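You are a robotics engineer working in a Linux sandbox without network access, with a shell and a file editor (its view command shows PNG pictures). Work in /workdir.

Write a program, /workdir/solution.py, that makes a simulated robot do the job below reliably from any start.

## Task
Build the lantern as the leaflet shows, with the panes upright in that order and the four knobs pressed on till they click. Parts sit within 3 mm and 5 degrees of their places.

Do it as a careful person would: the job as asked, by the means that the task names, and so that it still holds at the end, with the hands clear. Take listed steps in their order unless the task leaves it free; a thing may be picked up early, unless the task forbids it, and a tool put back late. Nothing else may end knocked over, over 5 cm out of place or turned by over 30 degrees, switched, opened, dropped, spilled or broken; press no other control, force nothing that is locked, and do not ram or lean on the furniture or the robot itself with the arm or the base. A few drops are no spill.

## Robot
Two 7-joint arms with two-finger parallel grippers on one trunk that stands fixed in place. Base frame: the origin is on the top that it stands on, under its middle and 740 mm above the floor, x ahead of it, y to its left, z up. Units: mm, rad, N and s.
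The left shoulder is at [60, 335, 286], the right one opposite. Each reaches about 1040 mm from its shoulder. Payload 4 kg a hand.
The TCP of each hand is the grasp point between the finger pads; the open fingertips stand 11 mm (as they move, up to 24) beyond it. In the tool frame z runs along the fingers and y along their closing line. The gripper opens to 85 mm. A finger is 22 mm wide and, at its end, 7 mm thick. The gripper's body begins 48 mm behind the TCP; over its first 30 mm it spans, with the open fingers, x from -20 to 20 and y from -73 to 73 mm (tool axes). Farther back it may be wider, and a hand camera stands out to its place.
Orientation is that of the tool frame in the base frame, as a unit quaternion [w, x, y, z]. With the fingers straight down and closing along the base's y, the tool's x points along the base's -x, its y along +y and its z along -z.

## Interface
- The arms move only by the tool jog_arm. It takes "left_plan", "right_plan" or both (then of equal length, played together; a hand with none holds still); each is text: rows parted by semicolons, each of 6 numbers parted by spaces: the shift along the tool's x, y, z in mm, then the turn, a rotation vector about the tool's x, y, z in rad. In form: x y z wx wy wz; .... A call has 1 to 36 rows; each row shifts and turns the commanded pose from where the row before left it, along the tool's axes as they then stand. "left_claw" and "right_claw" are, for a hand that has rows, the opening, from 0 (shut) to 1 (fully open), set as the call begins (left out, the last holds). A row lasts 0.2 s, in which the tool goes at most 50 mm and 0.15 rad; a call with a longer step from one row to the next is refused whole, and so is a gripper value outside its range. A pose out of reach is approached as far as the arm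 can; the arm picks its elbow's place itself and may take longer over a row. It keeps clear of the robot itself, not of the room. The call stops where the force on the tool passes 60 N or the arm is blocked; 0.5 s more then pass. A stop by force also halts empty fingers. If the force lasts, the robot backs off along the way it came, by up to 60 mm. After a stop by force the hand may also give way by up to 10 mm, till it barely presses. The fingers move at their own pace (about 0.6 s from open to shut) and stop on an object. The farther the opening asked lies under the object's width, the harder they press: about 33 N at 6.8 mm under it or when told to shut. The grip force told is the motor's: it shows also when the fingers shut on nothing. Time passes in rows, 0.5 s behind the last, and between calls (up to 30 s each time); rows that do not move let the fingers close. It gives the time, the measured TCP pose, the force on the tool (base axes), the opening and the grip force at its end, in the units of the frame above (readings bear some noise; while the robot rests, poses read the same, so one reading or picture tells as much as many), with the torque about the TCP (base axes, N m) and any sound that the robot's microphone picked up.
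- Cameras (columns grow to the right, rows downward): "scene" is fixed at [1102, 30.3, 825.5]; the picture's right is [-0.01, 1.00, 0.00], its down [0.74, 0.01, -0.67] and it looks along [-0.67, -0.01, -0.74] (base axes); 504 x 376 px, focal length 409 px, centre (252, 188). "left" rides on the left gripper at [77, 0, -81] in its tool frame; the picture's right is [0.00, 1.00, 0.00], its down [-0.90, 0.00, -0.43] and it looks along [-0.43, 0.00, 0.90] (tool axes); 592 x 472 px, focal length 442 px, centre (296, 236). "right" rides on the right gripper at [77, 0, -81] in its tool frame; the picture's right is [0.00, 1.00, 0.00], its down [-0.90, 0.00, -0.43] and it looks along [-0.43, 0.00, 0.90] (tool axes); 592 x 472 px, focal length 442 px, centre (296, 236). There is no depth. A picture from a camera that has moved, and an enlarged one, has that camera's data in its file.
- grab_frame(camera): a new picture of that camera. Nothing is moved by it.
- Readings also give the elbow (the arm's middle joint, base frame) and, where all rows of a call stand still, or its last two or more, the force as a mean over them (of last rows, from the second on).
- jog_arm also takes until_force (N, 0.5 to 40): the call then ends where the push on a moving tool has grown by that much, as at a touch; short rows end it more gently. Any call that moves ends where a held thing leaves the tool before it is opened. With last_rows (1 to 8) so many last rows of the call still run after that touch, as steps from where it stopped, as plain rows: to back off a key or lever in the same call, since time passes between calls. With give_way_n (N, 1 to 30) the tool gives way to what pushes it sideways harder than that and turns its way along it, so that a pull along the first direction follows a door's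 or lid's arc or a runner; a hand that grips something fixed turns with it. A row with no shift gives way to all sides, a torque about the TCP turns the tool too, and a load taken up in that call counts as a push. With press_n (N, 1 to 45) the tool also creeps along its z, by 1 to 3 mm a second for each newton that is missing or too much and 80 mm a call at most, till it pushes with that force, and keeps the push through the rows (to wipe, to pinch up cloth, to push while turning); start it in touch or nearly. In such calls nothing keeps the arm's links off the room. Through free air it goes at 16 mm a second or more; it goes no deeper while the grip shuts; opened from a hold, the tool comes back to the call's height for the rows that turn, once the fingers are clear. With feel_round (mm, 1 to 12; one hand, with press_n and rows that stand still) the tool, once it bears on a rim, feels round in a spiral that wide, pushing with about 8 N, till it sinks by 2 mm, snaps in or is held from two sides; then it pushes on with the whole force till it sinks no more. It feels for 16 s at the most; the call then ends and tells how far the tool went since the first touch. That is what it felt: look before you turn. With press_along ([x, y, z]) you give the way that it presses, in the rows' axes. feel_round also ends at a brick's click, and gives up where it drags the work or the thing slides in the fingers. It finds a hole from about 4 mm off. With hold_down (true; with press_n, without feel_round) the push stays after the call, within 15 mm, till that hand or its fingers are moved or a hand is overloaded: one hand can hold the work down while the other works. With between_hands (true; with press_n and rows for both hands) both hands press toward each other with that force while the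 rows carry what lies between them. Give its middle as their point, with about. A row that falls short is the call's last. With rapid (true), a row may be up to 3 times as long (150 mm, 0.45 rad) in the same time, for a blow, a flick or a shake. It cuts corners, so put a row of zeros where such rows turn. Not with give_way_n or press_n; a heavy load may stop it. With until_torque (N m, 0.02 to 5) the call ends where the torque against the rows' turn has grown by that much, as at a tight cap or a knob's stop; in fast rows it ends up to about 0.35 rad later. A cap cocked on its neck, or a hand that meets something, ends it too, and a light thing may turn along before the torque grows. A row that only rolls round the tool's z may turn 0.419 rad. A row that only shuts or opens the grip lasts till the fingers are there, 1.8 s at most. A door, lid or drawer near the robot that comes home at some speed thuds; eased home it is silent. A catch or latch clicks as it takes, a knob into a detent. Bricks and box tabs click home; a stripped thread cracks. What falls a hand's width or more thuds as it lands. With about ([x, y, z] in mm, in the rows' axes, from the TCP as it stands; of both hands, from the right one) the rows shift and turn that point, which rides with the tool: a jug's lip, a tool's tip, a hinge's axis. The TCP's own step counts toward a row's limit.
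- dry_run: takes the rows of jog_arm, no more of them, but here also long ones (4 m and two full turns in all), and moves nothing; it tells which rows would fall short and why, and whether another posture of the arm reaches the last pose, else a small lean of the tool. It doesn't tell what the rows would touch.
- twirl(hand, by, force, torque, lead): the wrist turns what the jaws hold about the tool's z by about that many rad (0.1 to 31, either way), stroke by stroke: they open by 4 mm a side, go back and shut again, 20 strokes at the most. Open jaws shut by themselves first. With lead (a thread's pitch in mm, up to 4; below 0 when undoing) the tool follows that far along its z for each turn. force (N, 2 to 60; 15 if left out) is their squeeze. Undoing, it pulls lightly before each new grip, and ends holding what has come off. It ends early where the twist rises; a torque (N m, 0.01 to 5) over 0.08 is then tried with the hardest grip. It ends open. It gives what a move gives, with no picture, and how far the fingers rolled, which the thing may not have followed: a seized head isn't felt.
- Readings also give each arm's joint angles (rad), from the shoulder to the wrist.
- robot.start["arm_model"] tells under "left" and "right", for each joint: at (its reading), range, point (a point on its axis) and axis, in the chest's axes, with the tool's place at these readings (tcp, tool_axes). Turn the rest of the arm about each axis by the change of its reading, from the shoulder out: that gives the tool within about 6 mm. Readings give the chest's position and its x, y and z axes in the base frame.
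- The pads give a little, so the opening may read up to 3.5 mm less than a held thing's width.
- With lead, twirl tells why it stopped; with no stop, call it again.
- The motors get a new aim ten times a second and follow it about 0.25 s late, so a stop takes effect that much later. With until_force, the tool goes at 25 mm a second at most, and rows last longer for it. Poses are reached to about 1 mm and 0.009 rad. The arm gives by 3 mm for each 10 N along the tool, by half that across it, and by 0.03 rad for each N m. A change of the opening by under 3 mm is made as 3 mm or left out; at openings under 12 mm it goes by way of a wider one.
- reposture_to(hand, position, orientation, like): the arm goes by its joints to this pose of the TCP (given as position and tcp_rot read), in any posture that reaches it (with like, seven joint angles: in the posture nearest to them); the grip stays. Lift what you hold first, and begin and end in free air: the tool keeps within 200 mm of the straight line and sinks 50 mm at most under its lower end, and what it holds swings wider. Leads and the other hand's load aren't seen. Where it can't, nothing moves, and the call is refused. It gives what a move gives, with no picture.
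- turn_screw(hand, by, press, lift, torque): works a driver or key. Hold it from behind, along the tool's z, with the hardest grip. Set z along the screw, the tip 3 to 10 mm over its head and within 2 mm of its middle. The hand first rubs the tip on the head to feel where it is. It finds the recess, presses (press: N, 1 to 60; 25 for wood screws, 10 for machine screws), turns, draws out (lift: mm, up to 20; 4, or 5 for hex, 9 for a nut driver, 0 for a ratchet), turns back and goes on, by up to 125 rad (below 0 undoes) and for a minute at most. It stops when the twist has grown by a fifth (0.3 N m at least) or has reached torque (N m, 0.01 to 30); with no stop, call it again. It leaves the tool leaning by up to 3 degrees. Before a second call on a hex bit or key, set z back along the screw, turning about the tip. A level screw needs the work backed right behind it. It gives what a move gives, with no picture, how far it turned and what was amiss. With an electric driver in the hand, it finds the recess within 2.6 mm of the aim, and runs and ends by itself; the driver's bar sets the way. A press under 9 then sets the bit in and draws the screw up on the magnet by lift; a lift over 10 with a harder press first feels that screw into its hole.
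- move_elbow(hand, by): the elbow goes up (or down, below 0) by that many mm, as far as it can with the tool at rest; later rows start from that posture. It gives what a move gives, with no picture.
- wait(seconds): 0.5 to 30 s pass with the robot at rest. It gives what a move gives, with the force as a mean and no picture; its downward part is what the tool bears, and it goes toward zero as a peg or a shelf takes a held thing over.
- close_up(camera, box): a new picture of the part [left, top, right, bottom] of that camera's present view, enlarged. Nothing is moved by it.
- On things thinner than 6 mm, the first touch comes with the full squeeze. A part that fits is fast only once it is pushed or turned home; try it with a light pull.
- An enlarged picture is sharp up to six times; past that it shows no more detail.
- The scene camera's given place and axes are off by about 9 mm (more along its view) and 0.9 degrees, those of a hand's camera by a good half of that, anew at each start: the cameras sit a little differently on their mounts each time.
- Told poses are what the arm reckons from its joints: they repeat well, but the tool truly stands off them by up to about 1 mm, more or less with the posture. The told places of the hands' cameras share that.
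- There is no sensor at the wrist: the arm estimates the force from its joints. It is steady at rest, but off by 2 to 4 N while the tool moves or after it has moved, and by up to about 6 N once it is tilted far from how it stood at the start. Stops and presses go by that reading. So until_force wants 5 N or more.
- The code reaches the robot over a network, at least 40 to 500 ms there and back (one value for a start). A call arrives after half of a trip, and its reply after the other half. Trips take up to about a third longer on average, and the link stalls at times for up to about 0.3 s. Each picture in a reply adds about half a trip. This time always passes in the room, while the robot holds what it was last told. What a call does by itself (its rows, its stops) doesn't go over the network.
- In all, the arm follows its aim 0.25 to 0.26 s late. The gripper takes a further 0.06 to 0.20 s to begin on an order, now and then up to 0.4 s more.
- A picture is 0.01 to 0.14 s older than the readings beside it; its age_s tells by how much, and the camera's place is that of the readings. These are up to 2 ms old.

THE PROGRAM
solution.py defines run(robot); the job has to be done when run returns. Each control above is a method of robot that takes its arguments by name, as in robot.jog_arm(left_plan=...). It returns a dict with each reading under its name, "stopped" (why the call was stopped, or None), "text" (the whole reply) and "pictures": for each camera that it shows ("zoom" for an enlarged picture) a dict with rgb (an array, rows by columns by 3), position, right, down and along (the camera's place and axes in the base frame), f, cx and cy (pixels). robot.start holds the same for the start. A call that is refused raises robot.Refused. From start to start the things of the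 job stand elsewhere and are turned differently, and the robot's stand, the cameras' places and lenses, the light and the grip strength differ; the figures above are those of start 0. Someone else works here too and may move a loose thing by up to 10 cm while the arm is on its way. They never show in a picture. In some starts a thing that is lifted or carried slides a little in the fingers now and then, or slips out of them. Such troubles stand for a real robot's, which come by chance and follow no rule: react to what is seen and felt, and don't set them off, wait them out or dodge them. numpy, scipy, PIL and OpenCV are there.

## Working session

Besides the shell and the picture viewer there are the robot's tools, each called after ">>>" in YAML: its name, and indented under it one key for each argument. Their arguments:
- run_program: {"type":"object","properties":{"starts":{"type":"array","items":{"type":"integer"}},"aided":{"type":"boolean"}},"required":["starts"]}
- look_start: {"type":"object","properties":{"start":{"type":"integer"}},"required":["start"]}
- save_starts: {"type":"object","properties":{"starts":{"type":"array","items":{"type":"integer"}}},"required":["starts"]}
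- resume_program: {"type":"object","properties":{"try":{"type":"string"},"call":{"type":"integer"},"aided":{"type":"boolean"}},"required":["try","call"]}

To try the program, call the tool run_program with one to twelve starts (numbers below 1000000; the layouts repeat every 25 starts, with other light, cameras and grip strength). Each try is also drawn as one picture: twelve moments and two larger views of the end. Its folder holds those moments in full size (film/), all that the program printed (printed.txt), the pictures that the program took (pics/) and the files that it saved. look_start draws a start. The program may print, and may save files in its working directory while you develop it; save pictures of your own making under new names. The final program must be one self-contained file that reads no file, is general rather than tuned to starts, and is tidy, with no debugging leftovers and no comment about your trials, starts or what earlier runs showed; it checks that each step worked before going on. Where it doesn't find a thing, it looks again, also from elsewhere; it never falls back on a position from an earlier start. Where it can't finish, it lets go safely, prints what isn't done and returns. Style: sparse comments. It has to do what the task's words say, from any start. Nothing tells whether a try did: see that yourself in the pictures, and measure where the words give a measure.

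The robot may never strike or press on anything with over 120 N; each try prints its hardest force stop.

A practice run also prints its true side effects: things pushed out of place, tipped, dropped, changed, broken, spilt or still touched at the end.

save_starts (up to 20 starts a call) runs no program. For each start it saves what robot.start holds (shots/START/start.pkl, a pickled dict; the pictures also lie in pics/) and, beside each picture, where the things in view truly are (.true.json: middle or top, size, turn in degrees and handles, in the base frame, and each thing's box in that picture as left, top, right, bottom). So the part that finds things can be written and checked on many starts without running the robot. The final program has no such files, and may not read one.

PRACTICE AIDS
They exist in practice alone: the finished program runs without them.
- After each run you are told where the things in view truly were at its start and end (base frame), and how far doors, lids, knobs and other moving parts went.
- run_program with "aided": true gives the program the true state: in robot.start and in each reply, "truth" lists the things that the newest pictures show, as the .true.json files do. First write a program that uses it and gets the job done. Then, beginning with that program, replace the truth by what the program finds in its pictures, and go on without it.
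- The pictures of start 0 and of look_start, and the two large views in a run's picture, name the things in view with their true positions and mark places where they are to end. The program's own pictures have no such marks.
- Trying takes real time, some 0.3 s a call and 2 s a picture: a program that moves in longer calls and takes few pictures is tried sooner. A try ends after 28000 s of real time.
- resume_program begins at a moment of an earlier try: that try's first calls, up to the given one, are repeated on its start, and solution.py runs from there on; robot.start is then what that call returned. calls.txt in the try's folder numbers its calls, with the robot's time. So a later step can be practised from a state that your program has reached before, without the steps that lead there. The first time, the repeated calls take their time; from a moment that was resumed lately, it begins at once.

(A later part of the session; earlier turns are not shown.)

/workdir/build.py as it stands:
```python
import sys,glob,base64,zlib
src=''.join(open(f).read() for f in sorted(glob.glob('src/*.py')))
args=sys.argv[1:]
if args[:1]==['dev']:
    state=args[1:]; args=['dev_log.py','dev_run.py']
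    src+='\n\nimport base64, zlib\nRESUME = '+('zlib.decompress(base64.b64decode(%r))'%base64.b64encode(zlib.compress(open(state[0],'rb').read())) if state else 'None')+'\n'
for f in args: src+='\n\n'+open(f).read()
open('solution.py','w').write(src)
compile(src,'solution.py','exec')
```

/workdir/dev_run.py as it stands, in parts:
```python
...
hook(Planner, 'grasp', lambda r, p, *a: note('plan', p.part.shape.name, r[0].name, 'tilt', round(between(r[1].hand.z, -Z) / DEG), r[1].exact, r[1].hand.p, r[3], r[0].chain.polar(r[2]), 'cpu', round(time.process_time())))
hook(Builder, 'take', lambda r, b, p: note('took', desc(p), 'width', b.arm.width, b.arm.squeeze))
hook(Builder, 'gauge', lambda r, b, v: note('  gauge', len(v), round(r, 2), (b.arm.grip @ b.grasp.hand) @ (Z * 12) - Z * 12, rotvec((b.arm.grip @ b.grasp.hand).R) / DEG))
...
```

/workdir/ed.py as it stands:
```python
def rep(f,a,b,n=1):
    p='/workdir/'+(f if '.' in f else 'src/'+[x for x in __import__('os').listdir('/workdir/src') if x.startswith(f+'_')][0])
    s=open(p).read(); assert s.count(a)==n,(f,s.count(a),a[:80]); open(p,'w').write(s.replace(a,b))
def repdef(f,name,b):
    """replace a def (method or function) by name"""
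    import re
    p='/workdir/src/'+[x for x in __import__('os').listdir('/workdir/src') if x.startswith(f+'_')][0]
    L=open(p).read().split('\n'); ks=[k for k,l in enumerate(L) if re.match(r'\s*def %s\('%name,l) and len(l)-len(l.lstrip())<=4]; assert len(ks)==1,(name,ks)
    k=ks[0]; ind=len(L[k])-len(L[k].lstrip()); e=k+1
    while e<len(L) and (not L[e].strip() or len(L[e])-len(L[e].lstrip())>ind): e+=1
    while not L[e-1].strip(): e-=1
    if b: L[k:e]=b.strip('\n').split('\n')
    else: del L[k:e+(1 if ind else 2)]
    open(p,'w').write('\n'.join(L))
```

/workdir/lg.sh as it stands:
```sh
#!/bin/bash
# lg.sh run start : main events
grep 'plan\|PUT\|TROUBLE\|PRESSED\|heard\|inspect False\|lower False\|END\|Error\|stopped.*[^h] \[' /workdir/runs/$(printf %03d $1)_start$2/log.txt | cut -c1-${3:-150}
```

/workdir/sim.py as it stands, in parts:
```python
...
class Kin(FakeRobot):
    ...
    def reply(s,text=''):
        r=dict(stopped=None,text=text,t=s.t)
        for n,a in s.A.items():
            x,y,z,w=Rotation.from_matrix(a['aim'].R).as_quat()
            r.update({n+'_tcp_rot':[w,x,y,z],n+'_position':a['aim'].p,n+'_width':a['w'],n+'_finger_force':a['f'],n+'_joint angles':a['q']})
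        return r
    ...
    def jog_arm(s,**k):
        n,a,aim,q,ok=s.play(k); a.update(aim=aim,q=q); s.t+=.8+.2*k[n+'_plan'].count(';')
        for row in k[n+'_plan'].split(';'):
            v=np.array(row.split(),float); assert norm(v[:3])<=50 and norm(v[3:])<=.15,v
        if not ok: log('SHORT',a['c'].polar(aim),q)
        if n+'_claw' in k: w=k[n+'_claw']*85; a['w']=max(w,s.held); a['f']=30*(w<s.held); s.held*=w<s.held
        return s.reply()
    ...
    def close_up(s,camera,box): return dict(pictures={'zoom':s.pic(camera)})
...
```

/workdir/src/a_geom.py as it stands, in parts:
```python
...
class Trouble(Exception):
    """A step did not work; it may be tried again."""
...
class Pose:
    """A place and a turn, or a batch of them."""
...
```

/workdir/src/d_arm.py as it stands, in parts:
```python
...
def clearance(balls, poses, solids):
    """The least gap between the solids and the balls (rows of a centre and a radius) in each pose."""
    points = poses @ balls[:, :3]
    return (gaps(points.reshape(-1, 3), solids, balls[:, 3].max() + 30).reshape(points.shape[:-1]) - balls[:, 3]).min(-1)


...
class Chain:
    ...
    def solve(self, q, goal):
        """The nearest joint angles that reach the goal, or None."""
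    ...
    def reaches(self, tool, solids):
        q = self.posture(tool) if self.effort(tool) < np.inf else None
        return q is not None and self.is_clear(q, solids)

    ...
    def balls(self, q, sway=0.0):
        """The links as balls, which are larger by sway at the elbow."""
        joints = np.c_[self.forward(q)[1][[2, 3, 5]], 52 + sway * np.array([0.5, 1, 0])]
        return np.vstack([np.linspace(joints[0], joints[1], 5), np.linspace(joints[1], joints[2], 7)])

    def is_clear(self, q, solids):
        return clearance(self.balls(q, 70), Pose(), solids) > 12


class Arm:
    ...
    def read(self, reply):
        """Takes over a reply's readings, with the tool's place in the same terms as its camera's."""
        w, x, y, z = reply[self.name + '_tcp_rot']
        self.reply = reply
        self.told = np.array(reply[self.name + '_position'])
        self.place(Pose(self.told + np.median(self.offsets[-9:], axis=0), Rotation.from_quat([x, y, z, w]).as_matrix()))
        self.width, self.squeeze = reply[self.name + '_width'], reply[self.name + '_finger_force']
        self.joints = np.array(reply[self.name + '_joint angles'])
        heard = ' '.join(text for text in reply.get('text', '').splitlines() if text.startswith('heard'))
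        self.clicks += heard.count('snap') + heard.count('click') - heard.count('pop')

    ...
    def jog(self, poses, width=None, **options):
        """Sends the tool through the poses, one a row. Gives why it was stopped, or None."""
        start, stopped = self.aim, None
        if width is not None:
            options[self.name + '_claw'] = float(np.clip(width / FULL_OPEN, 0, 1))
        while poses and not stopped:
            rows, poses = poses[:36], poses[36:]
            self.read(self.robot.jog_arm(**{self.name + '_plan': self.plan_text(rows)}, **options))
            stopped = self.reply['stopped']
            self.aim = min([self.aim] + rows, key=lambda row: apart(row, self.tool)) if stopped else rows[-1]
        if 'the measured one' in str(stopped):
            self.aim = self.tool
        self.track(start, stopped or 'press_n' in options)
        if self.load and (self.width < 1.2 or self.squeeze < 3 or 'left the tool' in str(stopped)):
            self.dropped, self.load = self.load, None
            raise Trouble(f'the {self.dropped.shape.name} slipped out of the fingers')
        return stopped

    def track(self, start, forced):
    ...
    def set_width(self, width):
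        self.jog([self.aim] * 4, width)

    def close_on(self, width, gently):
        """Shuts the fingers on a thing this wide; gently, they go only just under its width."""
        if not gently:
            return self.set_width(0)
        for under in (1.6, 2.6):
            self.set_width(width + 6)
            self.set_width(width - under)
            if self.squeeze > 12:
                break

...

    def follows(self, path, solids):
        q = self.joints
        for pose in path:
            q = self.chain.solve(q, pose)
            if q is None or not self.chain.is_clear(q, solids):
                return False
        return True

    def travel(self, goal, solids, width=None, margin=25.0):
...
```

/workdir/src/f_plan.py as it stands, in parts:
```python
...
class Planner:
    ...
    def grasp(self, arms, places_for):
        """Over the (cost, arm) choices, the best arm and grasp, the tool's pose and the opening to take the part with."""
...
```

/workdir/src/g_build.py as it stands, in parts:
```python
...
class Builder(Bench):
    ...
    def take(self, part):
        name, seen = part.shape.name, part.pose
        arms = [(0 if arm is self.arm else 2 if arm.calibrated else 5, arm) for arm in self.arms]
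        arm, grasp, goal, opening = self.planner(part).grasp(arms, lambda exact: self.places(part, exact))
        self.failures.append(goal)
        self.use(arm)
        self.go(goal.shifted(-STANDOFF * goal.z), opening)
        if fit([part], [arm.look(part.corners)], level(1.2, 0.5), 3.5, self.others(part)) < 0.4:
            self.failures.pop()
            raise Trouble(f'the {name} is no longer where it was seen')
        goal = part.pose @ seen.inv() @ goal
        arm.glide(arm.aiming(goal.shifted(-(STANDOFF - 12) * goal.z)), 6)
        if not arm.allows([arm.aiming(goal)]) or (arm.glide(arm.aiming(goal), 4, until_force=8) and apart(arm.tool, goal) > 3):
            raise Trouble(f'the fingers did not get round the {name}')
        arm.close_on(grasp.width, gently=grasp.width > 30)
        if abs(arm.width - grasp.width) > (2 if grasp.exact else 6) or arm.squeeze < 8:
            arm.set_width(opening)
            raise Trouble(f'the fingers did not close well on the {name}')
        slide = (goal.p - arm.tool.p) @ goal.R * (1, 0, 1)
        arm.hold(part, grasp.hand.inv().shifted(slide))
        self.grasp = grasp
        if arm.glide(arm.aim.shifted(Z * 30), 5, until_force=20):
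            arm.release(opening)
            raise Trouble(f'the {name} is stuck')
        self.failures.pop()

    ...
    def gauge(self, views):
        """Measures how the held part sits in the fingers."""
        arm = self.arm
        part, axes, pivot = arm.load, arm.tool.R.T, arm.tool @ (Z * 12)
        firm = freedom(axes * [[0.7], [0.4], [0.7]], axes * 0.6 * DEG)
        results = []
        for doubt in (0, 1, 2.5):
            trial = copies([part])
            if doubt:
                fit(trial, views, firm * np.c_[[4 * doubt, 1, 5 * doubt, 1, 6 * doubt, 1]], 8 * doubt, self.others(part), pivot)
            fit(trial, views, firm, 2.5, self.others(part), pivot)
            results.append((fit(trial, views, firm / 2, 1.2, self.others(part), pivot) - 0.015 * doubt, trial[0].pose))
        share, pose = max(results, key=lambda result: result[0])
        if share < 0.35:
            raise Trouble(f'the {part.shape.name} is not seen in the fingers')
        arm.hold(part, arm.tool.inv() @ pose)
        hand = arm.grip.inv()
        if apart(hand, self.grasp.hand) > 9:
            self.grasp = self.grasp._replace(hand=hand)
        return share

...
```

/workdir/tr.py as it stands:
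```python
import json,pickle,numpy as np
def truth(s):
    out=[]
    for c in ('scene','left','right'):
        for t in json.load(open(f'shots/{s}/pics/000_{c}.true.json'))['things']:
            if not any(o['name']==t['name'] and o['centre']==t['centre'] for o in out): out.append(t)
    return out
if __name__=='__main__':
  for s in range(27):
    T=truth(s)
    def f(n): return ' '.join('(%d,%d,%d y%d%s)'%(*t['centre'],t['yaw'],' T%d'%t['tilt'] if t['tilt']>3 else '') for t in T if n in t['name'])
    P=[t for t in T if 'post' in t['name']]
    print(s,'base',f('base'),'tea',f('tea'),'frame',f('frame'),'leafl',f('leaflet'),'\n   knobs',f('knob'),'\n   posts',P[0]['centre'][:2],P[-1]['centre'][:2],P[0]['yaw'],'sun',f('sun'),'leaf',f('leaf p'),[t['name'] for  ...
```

```bash
cd /workdir && ./lg.sh 17 1 | head -4; ./lg.sh 17 22 200 | head -14; grep took runs/017_start{18,22}/log.txt | head -20; sed -n 50,66p runs/017_start1/calls.txt | tr '\n' ';'; grep -h leaflet runs/017*/log.txt | grep -v sightings; tail -42 runs/017_start9/log.txt | head -20 | cut -c1-200
```

```text
[c49 t96 v14] plan tealight right tilt 8 True [-2.4   0.   29.22] 51 [313.48   0.37  44.68  -0.01   0.13   0.06] cpu 27
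[c60 t115 v15] TROUBLE the fingers did not close well on the tealight
[c67 t122 v17] plan tealight right tilt 8 True [-2.4   0.   29.22] 51 [302.13   0.26  45.23   0.08   0.1   -0.7 ] cpu 29
[c78 t143 v18] TROUBLE the fingers did not close well on the tealight
[c49 t100 v14] plan tealight right tilt 52 True [10.32  0.   27.74] 51 [555.41   0.29  28.77   0.15   0.62  -0.24] cpu 27
[c60 t118 v15] TROUBLE the fingers did not close well on the tealight
[c67 t126 v17] plan tealight right tilt 45 True [-8.05  0.   28.95] 51 [594.45   0.27  25.86   0.19   0.79   2.9 ] cpu 29
[c78 t149 v18] TROUBLE the fingers did not close well on the tealight
[c86 t166 v20] plan tealight right tilt 52 True [10.32  0.   27.74] 51 [563.36   0.29  28.07   0.17   0.65  -0.25] cpu 32
[c97 t185 v21] TROUBLE the fingers did not close well on the tealight
[c104 t193 v23] plan tealight right tilt 75 True [-14.85   0.    14.98] 51 [466.96   0.46  32.54  -0.03   0.33   2.68] cpu 36
[c112 t210 v24]     jog_arm stopped in row 4 (right hand): the held thing left the tool; the commanded pose is now the measured one []
[c115 t216 v24] TROUBLE the fingers did not close well on the tealight
[c123 t226 v26] plan tealight right tilt 90 True [15.38  0.   11.  ] 51 [368.96   0.42  33.54   0.01   0.02  -0.38] cpu 39
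[c142 t266 v28] PUT False tealight c[ 525.5 -310.7   26.1] yaw-120.3 lean44.9/60 [131.69  64.57  -0.57] [  0.89 -44.89   1.62]
[c142 t266 v28] TROUBLE the tealight does not sit in its place
[c148 t272 v30] plan tealight right tilt 0 True [-0.    0.   29.38] 51 [461.78   0.03  30.63   0.     0.     0.05] cpu 42
[c159 t291 v31] TROUBLE the fingers did not close well on the tealight
runs/017_start18/log.txt:[c60 t130 v15] took tealight c[ 346.5 -304.5   60.7] yaw-175.2 lean0.3/-24 width 36.8 8.8
runs/017_start18/log.txt:[c90 t180 v25] took post c[ 327.2 -135.4   97.6] yaw0.3 lean0.3/0 width 16.0 33.8
runs/017_start18/log.txt:[c129 t249 v39] took post c[ 275.7 -133.9   98.9] yaw-0.3 lean0.0/180 width 16.0 34.0
runs/017_start18/log.txt:[c161 t313 v49] took post c[ 223.6 -134.8   98. ] yaw-0.6 lean0.4/-27 width 16.0 34.1
runs/017_start18/log.txt:[c193 t376 v59] took post c[ 171.  -135.6   98.6] yaw-1.6 lean0.3/28 width 16.0 34.0
runs/017_start18/log.txt:[c222 t434 v68] took blossom pane c[ 680.9 -169.3   87.8] yaw175.4 lean1.7/-96 width 2.9 28.6
runs/017_start18/log.txt:[c249 t483 v77] took sun pane c[ 671.4 -284.7   87.9] yaw175.4 lean1.5/-105 width 2.9 28.9
runs/017_start18/log.txt:[c277 t536 v86] took leaf pane c[ 685.  -111.2   87.8] yaw175.6 lean1.3/-97 width 2.9 28.6
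runs/017_start18/log.txt:[c305 t586 v95] took snowflake pane c[ 676.5 -226.5   88.3] yaw175.3 lean1.4/-102 width 2.9 28.2
runs/017_start18/log.txt:[c332 t636 v104] took frame c[ 821.1 -285.4   43.3] yaw33.5 lean0.1/48 width 24.0 33.3
runs/017_start18/log.txt:[c383 t737 v121] took knob c[ 242.3 -198.1   56.7] yaw-146.0 lean0.5/-146 width 19.2 33.8
runs/017_start18/log.txt:[c422 t807 v135] took knob c[ 231.  -308.7   56.7] yaw-172.7 lean0.1/72 width 18.9 33.8
runs/017_start18/log.txt:[c461 t883 v149] took knob c[ 128.9 -248.2   40.6] yaw-172.7 lean0.3/-82 width 19.2 33.8
runs/017_start18/log.txt:[c522 t997 v171] took knob c[174.2  15.1  40.8] yaw-112.4 lean0.6/-158 width 18.9 33.4
runs/017_start22/log.txt:[c134 t251 v27] took tealight c[ 393.9 -178.3   48.9] yaw1.1 lean91.0/2 width 35.9 8.2
50 99.4 s dry_run;51 102.3 s jog_arm;52 102.4 s close_up;53 103.7 s jog_arm;54 103.9 s dry_run;55 106.7 s jog_arm;56 108.3 s jog_arm;57 110.0 s jog_arm;58 111.6 s jog_arm;59 113.2 s jog_arm;60 114.9 s jog_arm;61 116.9 s jog_arm;62 117.2 s dry_run;63 119.3 s jog_arm;64 119.4 s close_up;65 119.7 s dry_run;66 122.3 s jog_arm;[c10 t25 v1] leaflet 1 leaflet c[461.2  50.5 133.4] yaw-0.4 lean62.0/-90
[c13 t32 v2] leaflet 2 leaflet c[473.8  24.8 132.6] yaw-3.6 lean62.0/-94
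[c31 t59 v8] leaflet 2 leaflet c[469.8  26.5 135.1] yaw-3.3 lean62.0/-93
[c10 t28 v1] leaflet 1 leaflet c[480.6  17.6 131.5] yaw1.8 lean62.0/-88
[c13 t36 v2] leaflet 2 leaflet c[481.7  16.  133.1] yaw1.9 lean62.0/-88
[c31 t67 v8] leaflet 2 leaflet c[481.3  18.6 132.1] yaw1.9 lean62.0/-88
[c10 t26 v1] leaflet 1 leaflet c[508.7  23.5 131.9] yaw0.4 lean62.0/-90
[c13 t33 v2] leaflet 2 leaflet c[505.4  30.7 134.4] yaw0.4 lean62.0/-90
[c31 t60 v8] leaflet 2 leaflet c[501.4  24.5 132.9] yaw0.1 lean62.0/-90
[c10 t27 v1] leaflet 1 leaflet c[494.5  37.5 132.7] yaw1.8 lean62.0/-88
[c13 t34 v2] leaflet 2 leaflet c[504.1  23.6 130.9] yaw0.7 lean62.0/-89
[c31 t61 v8] leaflet 2 leaflet c[499.2  22.5 134.3] yaw0.1 lean62.0/-90
[c10 t29 v1] leaflet 1 leaflet c[313.  228.5 132.2] yaw43.3 lean62.0/-47
[c13 t37 v2] leaflet 2 leaflet c[314.1 228.2 133. ] yaw43.2 lean62.0/-47
[c31 t68 v8] leaflet 2 leaflet c[294.3 224.9 132.7] yaw45.2 lean62.0/-45
[c10 t25 v1] leaflet 1 leaflet c[470.5  35.6 133.6] yaw2.6 lean62.0/-87
[c13 t32 v2] leaflet 2 leaflet c[476.2  21.7 132.5] yaw1.6 lean62.0/-88
[c31 t60 v8] leaflet 2 leaflet c[480.7  29.1 135. ] yaw1.3 lean62.0/-89
[c89 t163 v27] sightings ['tealight c[ 433.4 -262.5   15.3] yaw-119.7 lean140.0/150', 'tealight c[ 450.6 -271.4   31.3] yaw-127.7 lean140.0/142']
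[c92 t178 v27]   arrived off [-2.18  1.63 -2.99] 0.0037890902923563203
[c96 t181 v29]   likeliest 3 tealight c[ 430.2 -263.4   14.2] yaw-109.4 lean136.1/173 0.72 0.96
[c96 t181 v29]   likeliest 3 tealight c[ 430.2 -263.4   14.2] yaw-109.4 lean136.1/173 0.72 0.96
[c96 t181 v29] inspect True tealight c[ 430.2 -263.4   14.2] yaw-109.4 lean136.1/173
[c96 t181 v29] plan tealight left tilt 120 True [-13.32   0.     3.31] 51 [658.92  -1.13  31.95   0.26  -0.12   1.04] cpu 37
[c107 t202 v30] TROUBLE the fingers did not close well on the tealight
[c109 t206 v30]   no way to [450.    0.5 400.    0.    0.    0. ]
[c109 t206 v30] TROUBLE the left arm found no free way
[c109 t206 v30]   no way to [450.    0.5 400.    0.    0.    0. ]
[c109 t206 v30] TROUBLE the left arm found no free way
[c109 t206 v30]   no way to [450.    0.5 400.    0.    0.    0. ]
[c109 t206 v30] TROUBLE the left arm found no free way
[c109 t206 v30]   no way to [450.    0.5 400.    0.    0.    0. ]
[c109 t206 v30] TROUBLE the left arm found no free way
[c109 t206 v30]   no way to [450.    0.5 400.    0.    0.    0. ]
[c109 t206 v30] TROUBLE the left arm found no free way
[c109 t206 v30]   no way to [450.    0.5 400.    0.    0.    0. ]
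[c109 t206 v30] TROUBLE the left arm found no free way
[c109 t206 v30]   no way to [450.    0.5 400.    0.    0.    0. ]
```

```bash
cd /workdir; cat > solution.py <<'E'
def run(robot):
    still='; '.join(['0 0 0 0 0 0']*4)
    def w(x):
        r=robot.jog_arm(right_plan=still,right_claw=x/85); return r['right_width'],r['right_finger_force']
    for under in (1,1.6,2,2.6,3,3.5,3.5,4,4):
        print(under,w(45),w(37-under))
    w(51)
E
```

```text
(no output)
```

>>> resume_program:
  try: "017_start1"
  call: 55

```text
start 1: the program ran to its end; ended at 139 s after 19 calls; force stops 0; side effects: none; picture: runs/018_start1/film.png
truly, at the start (base frame, mm): lantern base middle [458.0, -179.0, 10.0], turned 12.0 degrees; battery tealight middle [313.0, -233.0, 34.0], turned 106.0 degrees; lantern post middle [172.0, -135.0, 69.0], turned 0.0 degrees; lantern post middle [224.0, -135.0, 69.0], turned 0.0 degrees; lantern post middle [276.0, -135.0, 69.0], turned 0.0 degrees; lantern post middle [328.0, -135.0, 69.0], turned 0.0 degrees; blossom pane middle [701.0, -181.0, 59.0], turned -5.0 degrees; sun pane middle [691.0, -297.0, 59.0], turned -5.0 degrees; leaf pane middle [707.0, -124.0, 59.0], turned -5.0 degrees; snowflake pane middle [696.0, -239.0, 59.0], turned -5.0 degrees; lantern frame middle [851.0, -214.0, 14.0], turned 81.0 degrees; lantern knob middle [213.0, -354.0, 11.0], turned -135.0 degrees; lantern knob middle [141.0, -252.0, 27.0], turned -143.0 degrees; lantern knob middle [259.0, -266.0, 27.0], turned -160.0 degrees; lantern leaflet middle [467.0, 53.0, 133.0], turned -3.0 degrees; lantern pane board middle [774.0, -216.0, 13.0], turned -5.0 degrees
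truly, at the end (base frame, mm): lantern base middle [458.0, -179.0, 10.0], turned 12.0 degrees; battery tealight middle [313.0, -233.0, 34.0], turned 106.0 degrees; lantern post middle [276.0, -135.0, 69.0], turned 0.0 degrees; lantern post middle [328.0, -135.0, 69.0], turned 0.0 degrees; blossom pane middle [701.0, -181.0, 59.0], turned -5.0 degrees; sun pane middle [691.0, -297.0, 59.0], turned -5.0 degrees; leaf pane middle [707.0, -124.0, 59.0], turned -5.0 degrees; snowflake pane middle [696.0, -239.0, 59.0], turned -5.0 degrees; lantern frame middle [851.0, -214.0, 14.0], turned 81.0 degrees; lantern knob middle [213.0, -354.0, 11.0], turned -135.0 degrees; lantern knob middle [141.0, -252.0, 27.0], turned -143.0 degrees; lantern knob middle [259.0, -266.0, 27.0], turned -160.0 degrees; lantern post board middle [250.0, -210.0, 8.0], turned 0.0 degrees; lantern leaflet middle [467.0, 53.0, 133.0], turned -3.0 degrees
1 (45.2, 0.0) (36.9, 1.4)
1.6 (45.6, 0.1) (36.9, 3.0)
2 (45.2, 0.1) (35.5, 0.8)
2.6 (45.2, 0.1) (35.5, 3.3)
3 (45.2, 0.0) (35.1, 3.9)
3.5 (45.2, 0.1) (35.1, 8.1)
3.5 (45.6, 0.1) (35.1, 5.2)
4 (44.8, 0.1) (35.1, 7.2)
4 (44.8, 0.0) (35.1, 7.8)
```

```bash
cd /workdir && cat > solution.py <<'E'
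import cv2,numpy as np
def run(robot):
    still='; '.join(['0 0 0 0 0 0']*4); ims=[]
    def w(x):
        r=robot.jog_arm(right_plan=still,right_claw=x/85); return r['right_width'],r['right_finger_force']
    def pic(): ims.append(np.array(robot.close_up(camera='right',box=[196,210,396,370])['pictures']['zoom']['rgb'])[:,:,::-1])
    pic()
    for under in (1.6,1.6,1.6,2,2,2,2.6,2.6):
        print(under,w(46),w(40),w(37-under))
    pic(); w(46); pic()
    print([w(x) for x in (40,36,32.5)]); pic()
    print([w(x) for x in (29,)]); pic()
    w(46); pic()
    print([w(x) for x in (40,36)])
    w(51)
    cv2.imwrite('m.png',np.vstack([np.hstack(ims[:3]),np.hstack(ims[3:])]))
E
```

```text
(no output)
```

>>> resume_program:
  try: "017_start1"
  call: 55

```text
start 1: the program ran to its end; ended at 163 s after 39 calls; force stops 0; side effects: none; picture: runs/019_start1/film.png
truly, at the start (base frame, mm): lantern base middle [458.0, -179.0, 10.0], turned 12.0 degrees; battery tealight middle [313.0, -233.0, 34.0], turned 106.0 degrees; lantern post middle [172.0, -135.0, 69.0], turned 0.0 degrees; lantern post middle [224.0, -135.0, 69.0], turned 0.0 degrees; lantern post middle [276.0, -135.0, 69.0], turned 0.0 degrees; lantern post middle [328.0, -135.0, 69.0], turned 0.0 degrees; blossom pane middle [701.0, -181.0, 59.0], turned -5.0 degrees; sun pane middle [691.0, -297.0, 59.0], turned -5.0 degrees; leaf pane middle [707.0, -124.0, 59.0], turned -5.0 degrees; snowflake pane middle [696.0, -239.0, 59.0], turned -5.0 degrees; lantern frame middle [851.0, -214.0, 14.0], turned 81.0 degrees; lantern knob middle [213.0, -354.0, 11.0], turned -135.0 degrees; lantern knob middle [141.0, -252.0, 27.0], turned -143.0 degrees; lantern knob middle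 [259.0, -266.0, 27.0], turned -160.0 degrees; lantern leaflet middle [467.0, 53.0, 133.0], turned -3.0 degrees; lantern pane board middle [774.0, -216.0, 13.0], turned -5.0 degrees
truly, at the end (base frame, mm): lantern base middle [458.0, -179.0, 10.0], turned 12.0 degrees; battery tealight middle [313.0, -233.0, 34.0], turned 106.0 degrees; lantern post middle [276.0, -135.0, 69.0], turned 0.0 degrees; lantern post middle [328.0, -135.0, 69.0], turned 0.0 degrees; blossom pane middle [701.0, -181.0, 59.0], turned -5.0 degrees; sun pane middle [691.0, -297.0, 59.0], turned -5.0 degrees; leaf pane middle [707.0, -124.0, 59.0], turned -5.0 degrees; snowflake pane middle [696.0, -239.0, 59.0], turned -5.0 degrees; lantern frame middle [851.0, -214.0, 14.0], turned 81.0 degrees; lantern knob middle [213.0, -354.0, 11.0], turned -135.0 degrees; lantern knob middle [141.0, -252.0, 27.0], turned -143.0 degrees; lantern knob middle [259.0, -266.0, 27.0], turned -160.0 degrees; lantern post board middle [250.0, -210.0, 8.0], turned 0.0 degrees; lantern leaflet middle [467.0, 53.0, 133.0], turned -3.0 degrees
1.6 (46.0, 0.0) (40.1, 0.1) (36.5, 3.9)
1.6 (46.4, 0.1) (40.5, 0.1) (36.5, 4.1)
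1.6 (46.4, 0.0) (40.5, 0.1) (36.5, 4.6)
2 (46.4, 0.1) (40.5, 0.1) (44.8, 0.0)
2 (46.0, 0.0) (40.1, 0.1) (34.8, 0.1)
2 (46.0, 0.0) (40.1, 0.0) (34.8, 0.1)
2.6 (46.0, 0.0) (40.1, 0.1) (35.1, 0.0)
2.6 (46.0, 0.1) (40.1, 0.0) (35.1, 0.2)
[(40.1, 0.0), (35.9, 0.1), (34.8, 9.6)]
[(34.4, 23.0)]
[(40.5, 0.2), (36.5, 0.1)]
```

View /workdir/runs/019_start1/m.png

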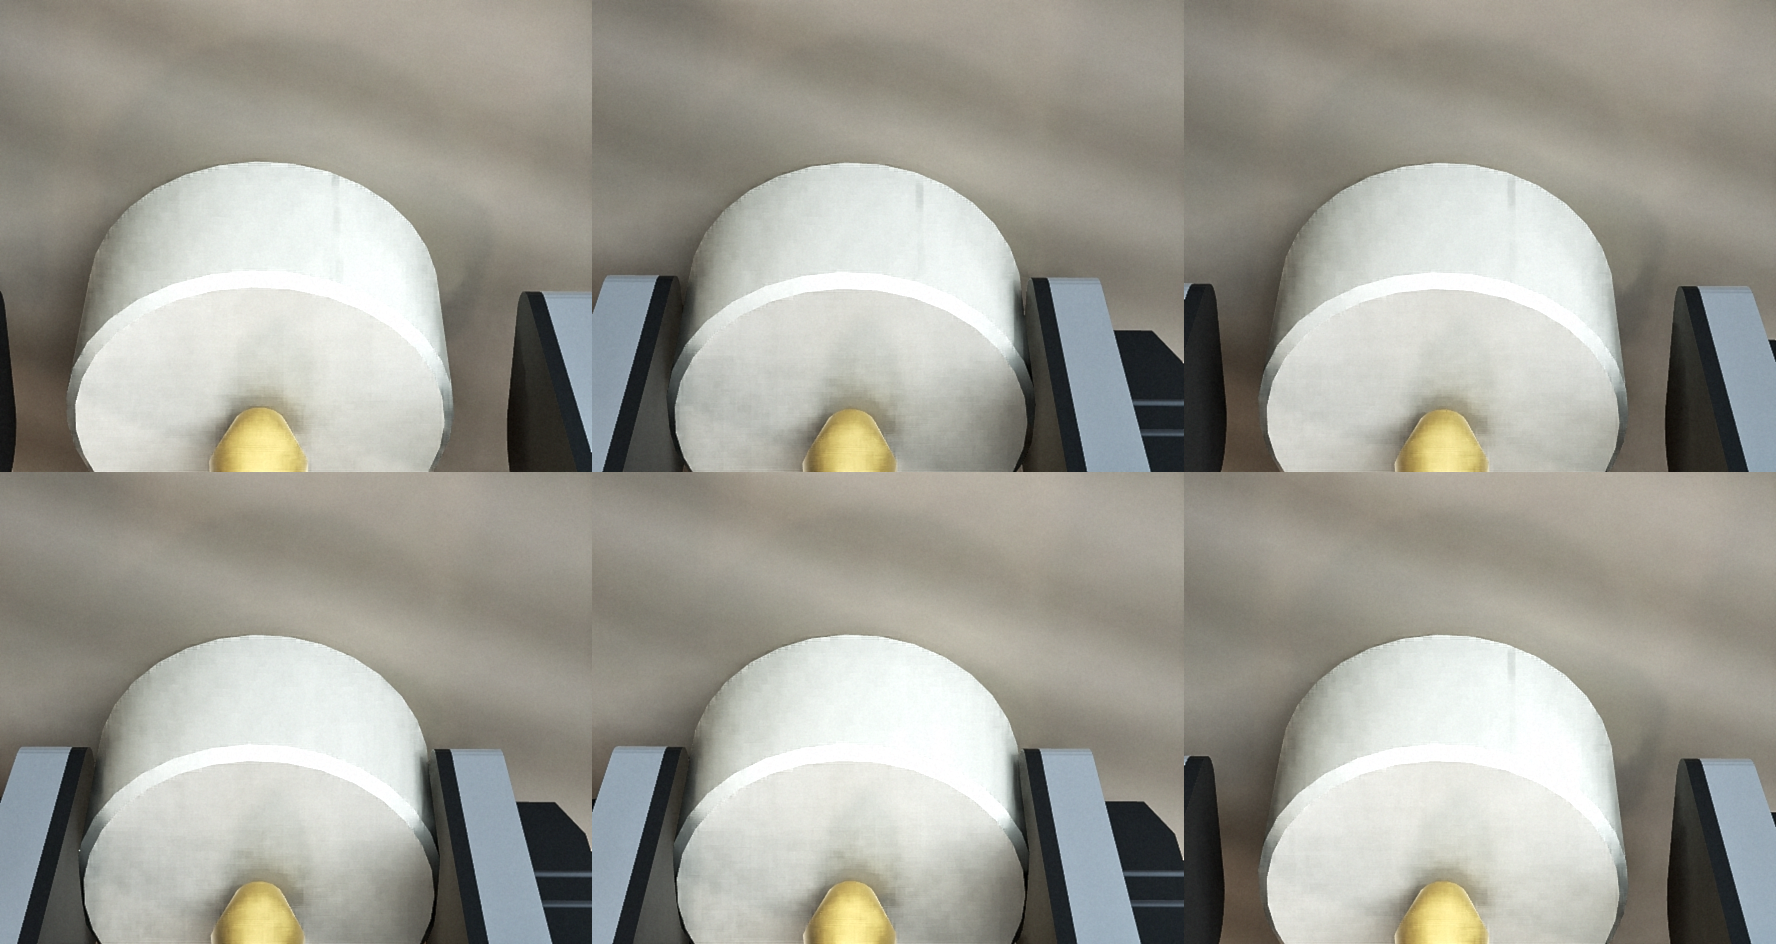

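```bash
cd /workdir; cat > t.py <<'E'
from ed import *
repdef('d','close_on','''    def close_on(self, width, gently):
        """Shuts the fingers on a thing this wide; gently, they go only just under its width."""
        for target in (width - 1.4, width - 2.2, width - 3.2, width - 4.2) if gently else (0,):
            if gently:
                self.set_width(width + 5)
            self.set_width(target)
            if self.squeezing:
                break''')
rep('d','''        self.width, self.squeeze = reply[self.name + '_width'], reply[self.name + '_finger_force']
''','''        self.width, self.squeezing = reply[self.name + '_width'], reply[self.name + '_finger_force'] > 0.8
''')
rep('d','''        if self.load and (self.width < 1.2 or self.squeeze < 3 or 'left the tool' in str(stopped)):
            self.dropped, self.load = self.load, None
            raise Trouble(f'the {self.dropped.shape.name} slipped out of the fingers')
        return stopped
''','''        if self.load and (self.width < 1.2 or 'left the tool' in str(stopped)):
            raise self.loss()
        return stopped

    def loss(self):
        self.dropped, self.load = self.load, None
        return Trouble(f'the {self.dropped.shape.name} slipped out of the fingers')
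''')
rep('g','''            raise Trouble(f'the {part.shape.name} is not seen in the fingers')''','''            raise Trouble(f'the {part.shape.name} is not seen in the fingers') if arm.squeezing else arm.loss()''')
rep('g','''        if abs(arm.width - grasp.width) > (2 if grasp.exact else 6) or arm.squeeze < 8:''','''        if not arm.squeezing or not (-3.5 < arm.width - grasp.width < 2 if grasp.exact else arm.width > 15):''')
repdef('d','is_clear','''    def leeway(self, q, solids):
        return clearance(self.balls(q, 70), Pose(), solids) - 12''')
rep('d','return q is not None and self.is_clear(q, solids)','return q is not None and self.leeway(q, solids) > 0')
repdef('d','follows','''    def follows(self, path, solids):
        q = self.joints
        least = min(0, self.chain.leeway(q, solids) - 10)
        for pose in path:
            q = self.chain.solve(q, pose)
            if q is None or self.chain.leeway(q, solids) < least:
                return False
        return True''')
rep('dev_run.py','b.arm.squeeze)',"b.arm.reply[b.arm.name + '_finger_force'])")
E
python3 t.py; grep -h "elbow off" runs/017_*/log.txt | cut -c1-170 | sort -k6 -n -r | head -14; grep -c "elbow off" runs/017_*/log.txt; grep -c "STRAIGHT" runs/017_*/log.txt;  grep -h "arrived off" runs/017_*/log.txt | cut -c1-100 | head -20; ./lg.sh 17 18 | tail -32
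```

```text
[c272 t460 v50]   elbow off 104 [ 0.61  0.5  -0.13  2.31  0.83  0.76 -2.73] [ 1.11  0.53  0.53  2.33  0.45  0.56 -2.29]
[c463 t888 v149]   elbow off 50 [ 0.51  0.96  0.98  1.17 -0.93  2.   -0.27] [ 0.4   0.88  0.68  1.16 -0.77  1.89 -0.38]
[c176 t365 v34]   elbow off 39 [ 0.13  0.66 -0.46  1.64  0.3   1.26  3.02] [ 0.01  0.72 -0.67  1.64  0.42  1.31  2.9 ]
[c160 t329 v32]   elbow off 35 [ 1.19  0.48  0.82  2.23 -0.59  0.66 -2.85] [ 1.3   0.54  0.99  2.23 -0.7   0.72 -2.73]
[c122 t226 v25]   elbow off 33 [-0.2   0.48 -0.58  1.96  0.36  0.81  2.99] [-0.32  0.53 -0.77  1.96  0.49  0.85  2.85]
runs/017_start1/log.txt:0
runs/017_start18/log.txt:1
runs/017_start22/log.txt:1
runs/017_start24/log.txt:1
runs/017_start8/log.txt:2
runs/017_start9/log.txt:0
runs/017_start1/log.txt:0
runs/017_start18/log.txt:0
runs/017_start22/log.txt:0
runs/017_start24/log.txt:1
runs/017_start8/log.txt:0
runs/017_start9/log.txt:0
[c92 t178 v27]   arrived off [-2.18  1.63 -2.99] 0.0037890902923563203
[c214 t419 v67] plan blossom pane right tilt 0 True [-0.  0. 92.] 17 [638.64   0.24 100.75   0.02  -0.01  -0.31] cpu 55
[c235 t459 v74] PUT True blossom pane c[ 515.8 -256.9   69.2] yaw164.0 lean0.2/170 [ 0.35 -0.2  -0.18] [-0.02  0.22  0.16]
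[c241 t468 v76] plan sun pane right tilt 0 True [-0.  0. 92.] 17 [610.99   0.06 100.75   0.03  -0.01  -0.14] cpu 58
[c262 t509 v83] PUT True sun pane c[ 569.1 -228.6   69.8] yaw-106.2 lean0.3/-133 [-0.18  0.71 -0.13] [ 0.11  0.23 -0.1 ]
[c269 t520 v85] plan leaf pane right tilt 0 True [-0.  0. 92.] 17 [658.92   0.32 100.44   0.02  -0.01  -0.41] cpu 62
[c290 t561 v92] PUT True leaf pane c[ 540.3 -175.5   70.1] yaw163.8 lean0.8/-142 [-0.32 -1.49  0.38] [-0.61  0.44 -0.12]
[c297 t571 v94] plan snowflake pane right tilt 0 True [-0.  0. 92.] 17 [622.44   0.15 100.67   0.03  -0.01  -0.23] cpu 66
[c318 t611 v101] PUT True snowflake pane c[ 487.7 -204.3   69.7] yaw-106.6 lean0.5/-86 [-1.08 -0.53  0.29] [-0.16  0.45 -0.18]
[c324 t621 v103] plan frame right tilt 15 True [-3.33 44.   27.09] 38 [668.15   0.05  35.88   0.13  -0.23   0.53] cpu 69
[c345 t657 v110] PUT True frame c[ 528.3 -216.7  124.7] yaw-16.0 lean0.4/-162 [ 0.12  0.33 -0.51] [ 0.23 -0.35 -0.1 ]
[c354 t675 v113] plan knob right tilt 0 True [-0.  0. 28.] 33.4 [264.31   1.28  28.37   0.     0.     0.53] cpu 76
[c357 t683 v114] TROUBLE the knob is no longer where it was seen
[c366 t696 v117] inspect False knob c[135.9 -76.8  11.1] yaw73.7 lean0.0/-173
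[c375 t716 v120] plan knob right tilt 15 True [-3.88  0.   27.49] 33.4 [308.     0.62  44.     0.01   0.26  -0.03] cpu 85
[c396 t758 v127] PUT True knob c[ 581.  -187.7  142.6] yaw-165.9 lean0.5/-167 [-0.58 -0.09  1.89] [0.01 0.5  0.05]
[c402 t769 v129]     jog_arm None ['heard: snap']
[c405 t772 v131] PRESSED True
[c414 t787 v134] plan knob right tilt 23 True [-5.74  0.   26.86] 33.4 [295.95   0.12  43.35   0.     0.39  -0.  ] cpu 92
[c435 t826 v141] PUT True knob c[ 475.3 -245.5  142.6] yaw-165.9 lean0.7/-170 [ 0.16 -0.03  1.62] [0.05 0.71 0.27]
[c441 t838 v143]     jog_arm None ['heard: snap']
[c444 t841 v145] PRESSED True
[c453 t859 v148] plan knob right tilt 38 True [-3.58  0.   29.16] 33.4 [280.     0.39  29.95   0.17   0.63  -0.26] cpu 98
[c474 t904 v155] PUT True knob c[ 500.7 -164.7  143.2] yaw143.9 lean0.4/130 [-0.4  -0.3   2.35] [0.1  0.42 0.52]
[c480 t917 v157]     jog_arm None ['heard: snap']
[c483 t919 v159] PRESSED True
[c493 t934 v163] inspect False knob c[ 452.6 -418.1    9.7] yaw-11.8 lean90.0/-102
[c502 t950 v166] inspect False knob c[ 463.4 -420.9   25.7] yaw-11.8 lean90.0/-102
[c514 t976 v170] plan knob right tilt 0 True [-0.  0. 28.] 33.4 [363.29   1.25  28.23   0.     0.    -0.07] cpu 117
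[c535 t1020 v177] PUT True knob c[ 556.6 -268.9  142.9] yaw-175.9 lean1.3/179 [-0.69 -0.06  2.35] [0.11 1.31 0.33]
[c541 t1031 v179]     jog_arm None ['heard: snap']
[c544 t1034 v181] PRESSED True
[c546 t1039 v181] END cpu 119.267969917
```

```bash
cd /workdir && python3 build.py dev && export OMP_NUM_THREADS=1 && (nohup python3 sim.py $(seq 0 24) seed=2 drop=0.25 v > v/s1.txt 2>&1 &) ; sleep 45; grep -v "^ " v/s1.txt | cut -c1-300
```

```text
0 ok t912 cpu27 maxplan1.5 takes 22 {'drop post': 1, 'noway': 1, 'right arm found no free way': 1, 'drop frame': 1, 'drop knob': 3, 'knob stop': 2}
```

>>> run_program:
  starts: [1,9,8,22,24]
  aided: true

```text
start 1: the program ran to its end; ended at 900 s after 554 calls; force stops 0; side effects: none; picture: runs/020_start1/film.png
truly, at the start (base frame, mm): lantern base middle [458.0, -179.0, 10.0], turned 12.0 degrees; battery tealight middle [313.0, -233.0, 34.0], turned 106.0 degrees; lantern post middle [172.0, -135.0, 69.0], turned 0.0 degrees; lantern post middle [224.0, -135.0, 69.0], turned 0.0 degrees; lantern post middle [276.0, -135.0, 69.0], turned 0.0 degrees; lantern post middle [328.0, -135.0, 69.0], turned 0.0 degrees; blossom pane middle [701.0, -181.0, 59.0], turned -5.0 degrees; sun pane middle [691.0, -297.0, 59.0], turned -5.0 degrees; leaf pane middle [707.0, -124.0, 59.0], turned -5.0 degrees; snowflake pane middle [696.0, -239.0, 59.0], turned -5.0 degrees; lantern frame middle [851.0, -214.0, 14.0], turned 81.0 degrees; lantern knob middle [213.0, -354.0, 11.0], turned -135.0 degrees; lantern knob middle [141.0, -252.0, 27.0], turned -143.0 degrees; lantern knob middle [259.0, -266.0, 27.0], turned -160.0 degrees; lantern leaflet middle [467.0, 53.0, 133.0], turned -3.0 degrees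; lantern pane board middle [774.0, -216.0, 13.0], turned -5.0 degrees
truly, at the end (base frame, mm): lantern base middle [458.0, -179.0, 10.0], turned 12.0 degrees; lantern post middle [491.0, -130.0, 73.0], turned -168.0 degrees; lantern post middle [408.0, -147.0, 73.0], turned -78.0 degrees; lantern post middle [508.0, -212.0, 73.0], turned 102.0 degrees; lantern post middle [426.0, -229.0, 73.0], turned 12.0 degrees; blossom pane middle [467.0, -220.0, 70.0], turned 12.0 degrees; sun pane middle [499.0, -171.0, 70.0], turned 102.0 degrees; leaf pane middle [449.0, -138.0, 70.0], turned 12.0 degrees; snowflake pane middle [417.0, -188.0, 70.0], turned 102.0 degrees; lantern frame middle [458.0, -179.0, 125.0], turned 102.0 degrees; lantern knob middle [408.0, -147.0, 141.0], turned -10.0 degrees; lantern knob middle [426.0, -229.0, 141.0], turned -57.0 degrees; lantern knob middle [491.0, -130.0, 141.0], turned 161.0 degrees; lantern knob middle [508.0, -212.0, 141.0], turned -168.0 degrees
The lantern is built.

start 9: the program ran to its end; ended at 247 s after 116 calls; force stops 0; side effects: lantern light on the floor; picture: runs/020_start9/film.png
truly, at the start (base frame, mm): lantern base middle [478.0, -180.0, 10.0], turned -20.0 degrees; battery tealight middle [429.0, -263.0, 13.0], turned -45.0 degrees; lantern post middle [172.0, -135.0, 69.0], turned 0.0 degrees; lantern post middle [224.0, -135.0, 69.0], turned 0.0 degrees; lantern post middle [276.0, -135.0, 69.0], turned 0.0 degrees; lantern post middle [328.0, -135.0, 69.0], turned 0.0 degrees; blossom pane middle [691.0, -177.0, 59.0], turned -16.0 degrees; sun pane middle [658.0, -288.0, 59.0], turned -16.0 degrees; leaf pane middle [707.0, -121.0, 59.0], turned -16.0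 degrees; snowflake pane middle [675.0, -233.0, 59.0], turned -16.0 degrees; lantern frame middle [848.0, -269.0, 14.0], turned -95.0 degrees; lantern knob middle [198.0, -263.0, 27.0], turned 68.0 degrees; lantern knob middle [214.0, -201.0, 27.0], turned 43.0 degrees; lantern knob middle [265.0, -199.0, 27.0], turned -103.0 degrees; lantern leaflet middle [477.0, 54.0, 133.0], turned 1.0 degrees; lantern post board middle [250.0, -210.0, 8.0], turned 0.0 degrees
truly, at the end (base frame, mm): lantern base middle [478.0, -180.0, 10.0], turned -20.0 degrees; battery tealight middle [571.0, 611.0, -721.0], turned 102.0 degrees; lantern post middle [172.0, -135.0, 69.0], turned 0.0 degrees; lantern post middle [224.0, -135.0, 69.0], turned 0.0 degrees; lantern post middle [276.0, -135.0, 69.0], turned 0.0 degrees; lantern post middle [328.0, -135.0, 69.0], turned 0.0 degrees; blossom pane middle [691.0, -177.0, 59.0], turned -16.0 degrees; sun pane middle [658.0, -288.0, 59.0], turned -16.0 degrees; leaf pane middle [707.0, -121.0, 59.0], turned -16.0 degrees; snowflake pane middle [675.0, -233.0, 59.0], turned -16.0 degrees; lantern frame middle [848.0, -269.0, 14.0], turned -95.0 degrees; lantern knob middle [126.0, -148.0, 11.0], turned 55.0 degrees; lantern knob middle [198.0, -263.0, 27.0], turned 68.0 degrees; lantern knob middle [214.0, -201.0, 27.0], turned 43.0 degrees; lantern knob middle [265.0, -199.0, 27.0], turned -103.0 degrees
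Not done: the left arm found no free way. Still to be mounted: tealight, post, post, post, post, blossom pane, sun pane, leaf pane, snowflake pane, frame, knob, knob, knob, knob.

start 8: the program ran to its end; ended at 1177 s after 604 calls; force stops 0; side effects: none; picture: runs/020_start8/film.png
truly, at the start (base frame, mm): lantern base middle [411.0, 3.0, 10.0], turned 43.0 degrees; battery tealight middle [328.0, -154.0, 34.0], turned -16.0 degrees; lantern post middle [146.0, -186.0, 69.0], turned 45.0 degrees; lantern post middle [183.0, -149.0, 69.0], turned 45.0 degrees; lantern post middle [220.0, -112.0, 69.0], turned 45.0 degrees; lantern post middle [257.0, -76.0, 69.0], turned 45.0 degrees; blossom pane middle [543.0, 138.0, 59.0], turned 41.0 degrees; sun pane middle [618.0, 50.0, 59.0], turned 41.0 degrees; leaf pane middle [505.0, 182.0, 59.0], turned 41.0 degrees; snowflake pane middle [581.0, 94.0, 59.0], turned 41.0 degrees; lantern frame middle [660.0, 234.0, 14.0], turned 140.0 degrees; lantern knob middle [356.0, -267.0, 11.0], turned 169.0 degrees; lantern knob middle [281.0, -207.0, 27.0], turned 26.0 degrees; lantern knob middle [323.0, -230.0, 27.0], turned -135.0 degrees; lantern leaflet middle [296.0, 210.0, 133.0], turned 45.0 degrees; lantern post board middle [255.0, -184.0, 8.0], turned 45.0 degrees
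truly, at the end (base frame, mm): lantern base middle [410.0, 3.0, 10.0], turned 44.0 degrees; lantern post middle [411.0, 62.0, 73.0], turned -137.0 degrees; lantern post middle [351.0, 4.0, 73.0], turned -47.0 degrees; lantern post middle [469.0, 2.0, 73.0], turned 134.0 degrees; lantern post middle [408.0, -56.0, 73.0], turned 44.0 degrees; blossom pane middle [439.0, -27.0, 70.0], turned 44.0 degrees; sun pane middle [441.0, 32.0, 70.0], turned -46.0 degrees; leaf pane middle [381.0, 33.0, 70.0], turned 43.0 degrees; snowflake pane middle [379.0, -26.0, 70.0], turned 134.0 degrees; lantern frame middle [410.0, 3.0, 125.0], turned 134.0 degrees; lantern knob middle [469.0, 2.0, 141.0], turned -106.0 degrees; lantern knob middle [411.0, 62.0, 141.0], turned 41.0 degrees; lantern knob middle [408.0, -56.0, 141.0], turned -123.0 degrees; lantern knob middle [351.0, 4.0, 141.0], turned -23.0 degrees
The lantern is built.

start 22: the program ran to its end; ended at 933 s after 554 calls; force stops 0; side effects: none; picture: runs/020_start22/film.png
truly, at the start (base frame, mm): lantern base middle [534.0, -175.0, 10.0], turned -12.0 degrees; battery tealight middle [395.0, -179.0, 18.0], turned 92.0 degrees; lantern post middle [175.0, -117.0, 69.0], turned -1.0 degrees; lantern post middle [227.0, -118.0, 69.0], turned -1.0 degrees; lantern post middle [279.0, -119.0, 69.0], turned -1.0 degrees; lantern post middle [331.0, -119.0, 69.0], turned -1.0 degrees; blossom pane middle [706.0, -174.0, 59.0], turned -1.0 degrees; sun pane middle [705.0, -290.0, 59.0], turned -1.0 degrees; leaf pane middle [707.0, -116.0, 59.0], turned -1.0 degrees; snowflake pane middle [706.0, -232.0, 59.0], turned -1.0 degrees; lantern frame middle [841.0, -151.0, 14.0], turned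 1.0 degrees; lantern knob middle [148.0, -162.0, 27.0], turned -149.0 degrees; lantern knob middle [198.0, -193.0, 27.0], turned 170.0 degrees; lantern knob middle [236.0, -349.0, 11.0], turned -60.0 degrees; lantern knob middle [59.0, -239.0, 9.0], turned -102.0 degrees; lantern leaflet middle [500.0, 50.0, 133.0], turned 0.0 degrees
truly, at the end (base frame, mm): lantern base middle [534.0, -175.0, 10.0], turned -12.0 degrees; lantern post middle [584.0, -142.0, 73.0], turned 168.0 degrees; lantern post middle [502.0, -125.0, 73.0], turned -102.0 degrees; lantern post middle [567.0, -225.0, 73.0], turned 78.0 degrees; lantern post middle [484.0, -207.0, 73.0], turned -12.0 degrees; blossom pane middle [525.0, -215.0, 70.0], turned -12.0 degrees; sun pane middle [575.0, -183.0, 70.0], turned 78.0 degrees; leaf pane middle [543.0, -134.0, 70.0], turned -12.0 degrees; snowflake pane middle [493.0, -166.0, 70.0], turned 78.0 degrees; lantern frame middle [534.0, -174.0, 125.0], turned -12.0 degrees; lantern knob middle [584.0, -142.0, 141.0], turned 166.0 degrees; lantern knob middle [484.0, -207.0, 141.0], turned 145.0 degrees; lantern knob middle [567.0, -225.0, 141.0], turned -75.0 degrees; lantern knob middle [502.0, -124.0, 141.0], turned 96.0 degrees
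The lantern is built.

start 24: the program ran to its end; ended at 1474 s after 913 calls; force stops 0; side effects: none; picture: runs/020_start24/film.png
truly, at the start (base frame, mm): lantern base middle [485.0, -166.0, 10.0], turned 7.0 degrees; battery tealight middle [343.0, -306.0, 34.0], turned 13.0 degrees; lantern post middle [172.0, -135.0, 69.0], turned 0.0 degrees; lantern post middle [224.0, -135.0, 69.0], turned 0.0 degrees; lantern post middle [276.0, -135.0, 69.0], turned 0.0 degrees; lantern post middle [328.0, -135.0, 69.0], turned 0.0 degrees; blossom pane middle [701.0, -185.0, 59.0], turned 8.0 degrees; sun pane middle [717.0, -300.0, 59.0], turned 8.0 degrees; leaf pane middle [692.0, -128.0, 59.0], turned 8.0 degrees; snowflake pane middle [709.0, -242.0, 59.0], turned 8.0 degrees; lantern frame middle [866.0, -177.0, 14.0], turned -73.0 degrees; lantern knob middle [81.0, -204.0, 11.0], turned -31.0 degrees; lantern knob middle [163.0, -266.0, 27.0], turned -22.0 degrees; lantern knob middle [257.0, -341.0, 11.0], turned -158.0 degrees; lantern knob middle [178.0, -388.0, 9.0], turned -26.0 degrees; lantern leaflet middle [500.0, 50.0, 133.0], turned 0.0 degrees
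truly, at the end (base frame, mm): lantern base middle [485.0, -166.0, 10.0], turned 7.0 degrees; lantern post middle [522.0, -119.0, 73.0], turned -173.0 degrees; lantern post middle [439.0, -129.0, 73.0], turned -83.0 degrees; lantern post middle [532.0, -202.0, 73.0], turned 97.0 degrees; lantern post middle [449.0, -213.0, 73.0], turned 7.0 degrees; blossom pane middle [491.0, -207.0, 70.0], turned 7.0 degrees; sun pane middle [527.0, -161.0, 70.0], turned 97.0 degrees; leaf pane middle [480.0, -124.0, 70.0], turned 7.0 degrees; snowflake pane middle [444.0, -171.0, 70.0], turned 97.0 degrees; lantern frame middle [486.0, -166.0, 125.0], turned -83.0 degrees; lantern knob middle [522.0, -119.0, 141.0], turned 5.0 degrees; lantern knob middle [532.0, -202.0, 141.0], turned -84.0 degrees; lantern knob middle [439.0, -129.0, 141.0], turned 150.0 degrees; lantern knob middle [449.0, -213.0, 141.0], turned -48.0 degrees
The lantern is built.
```

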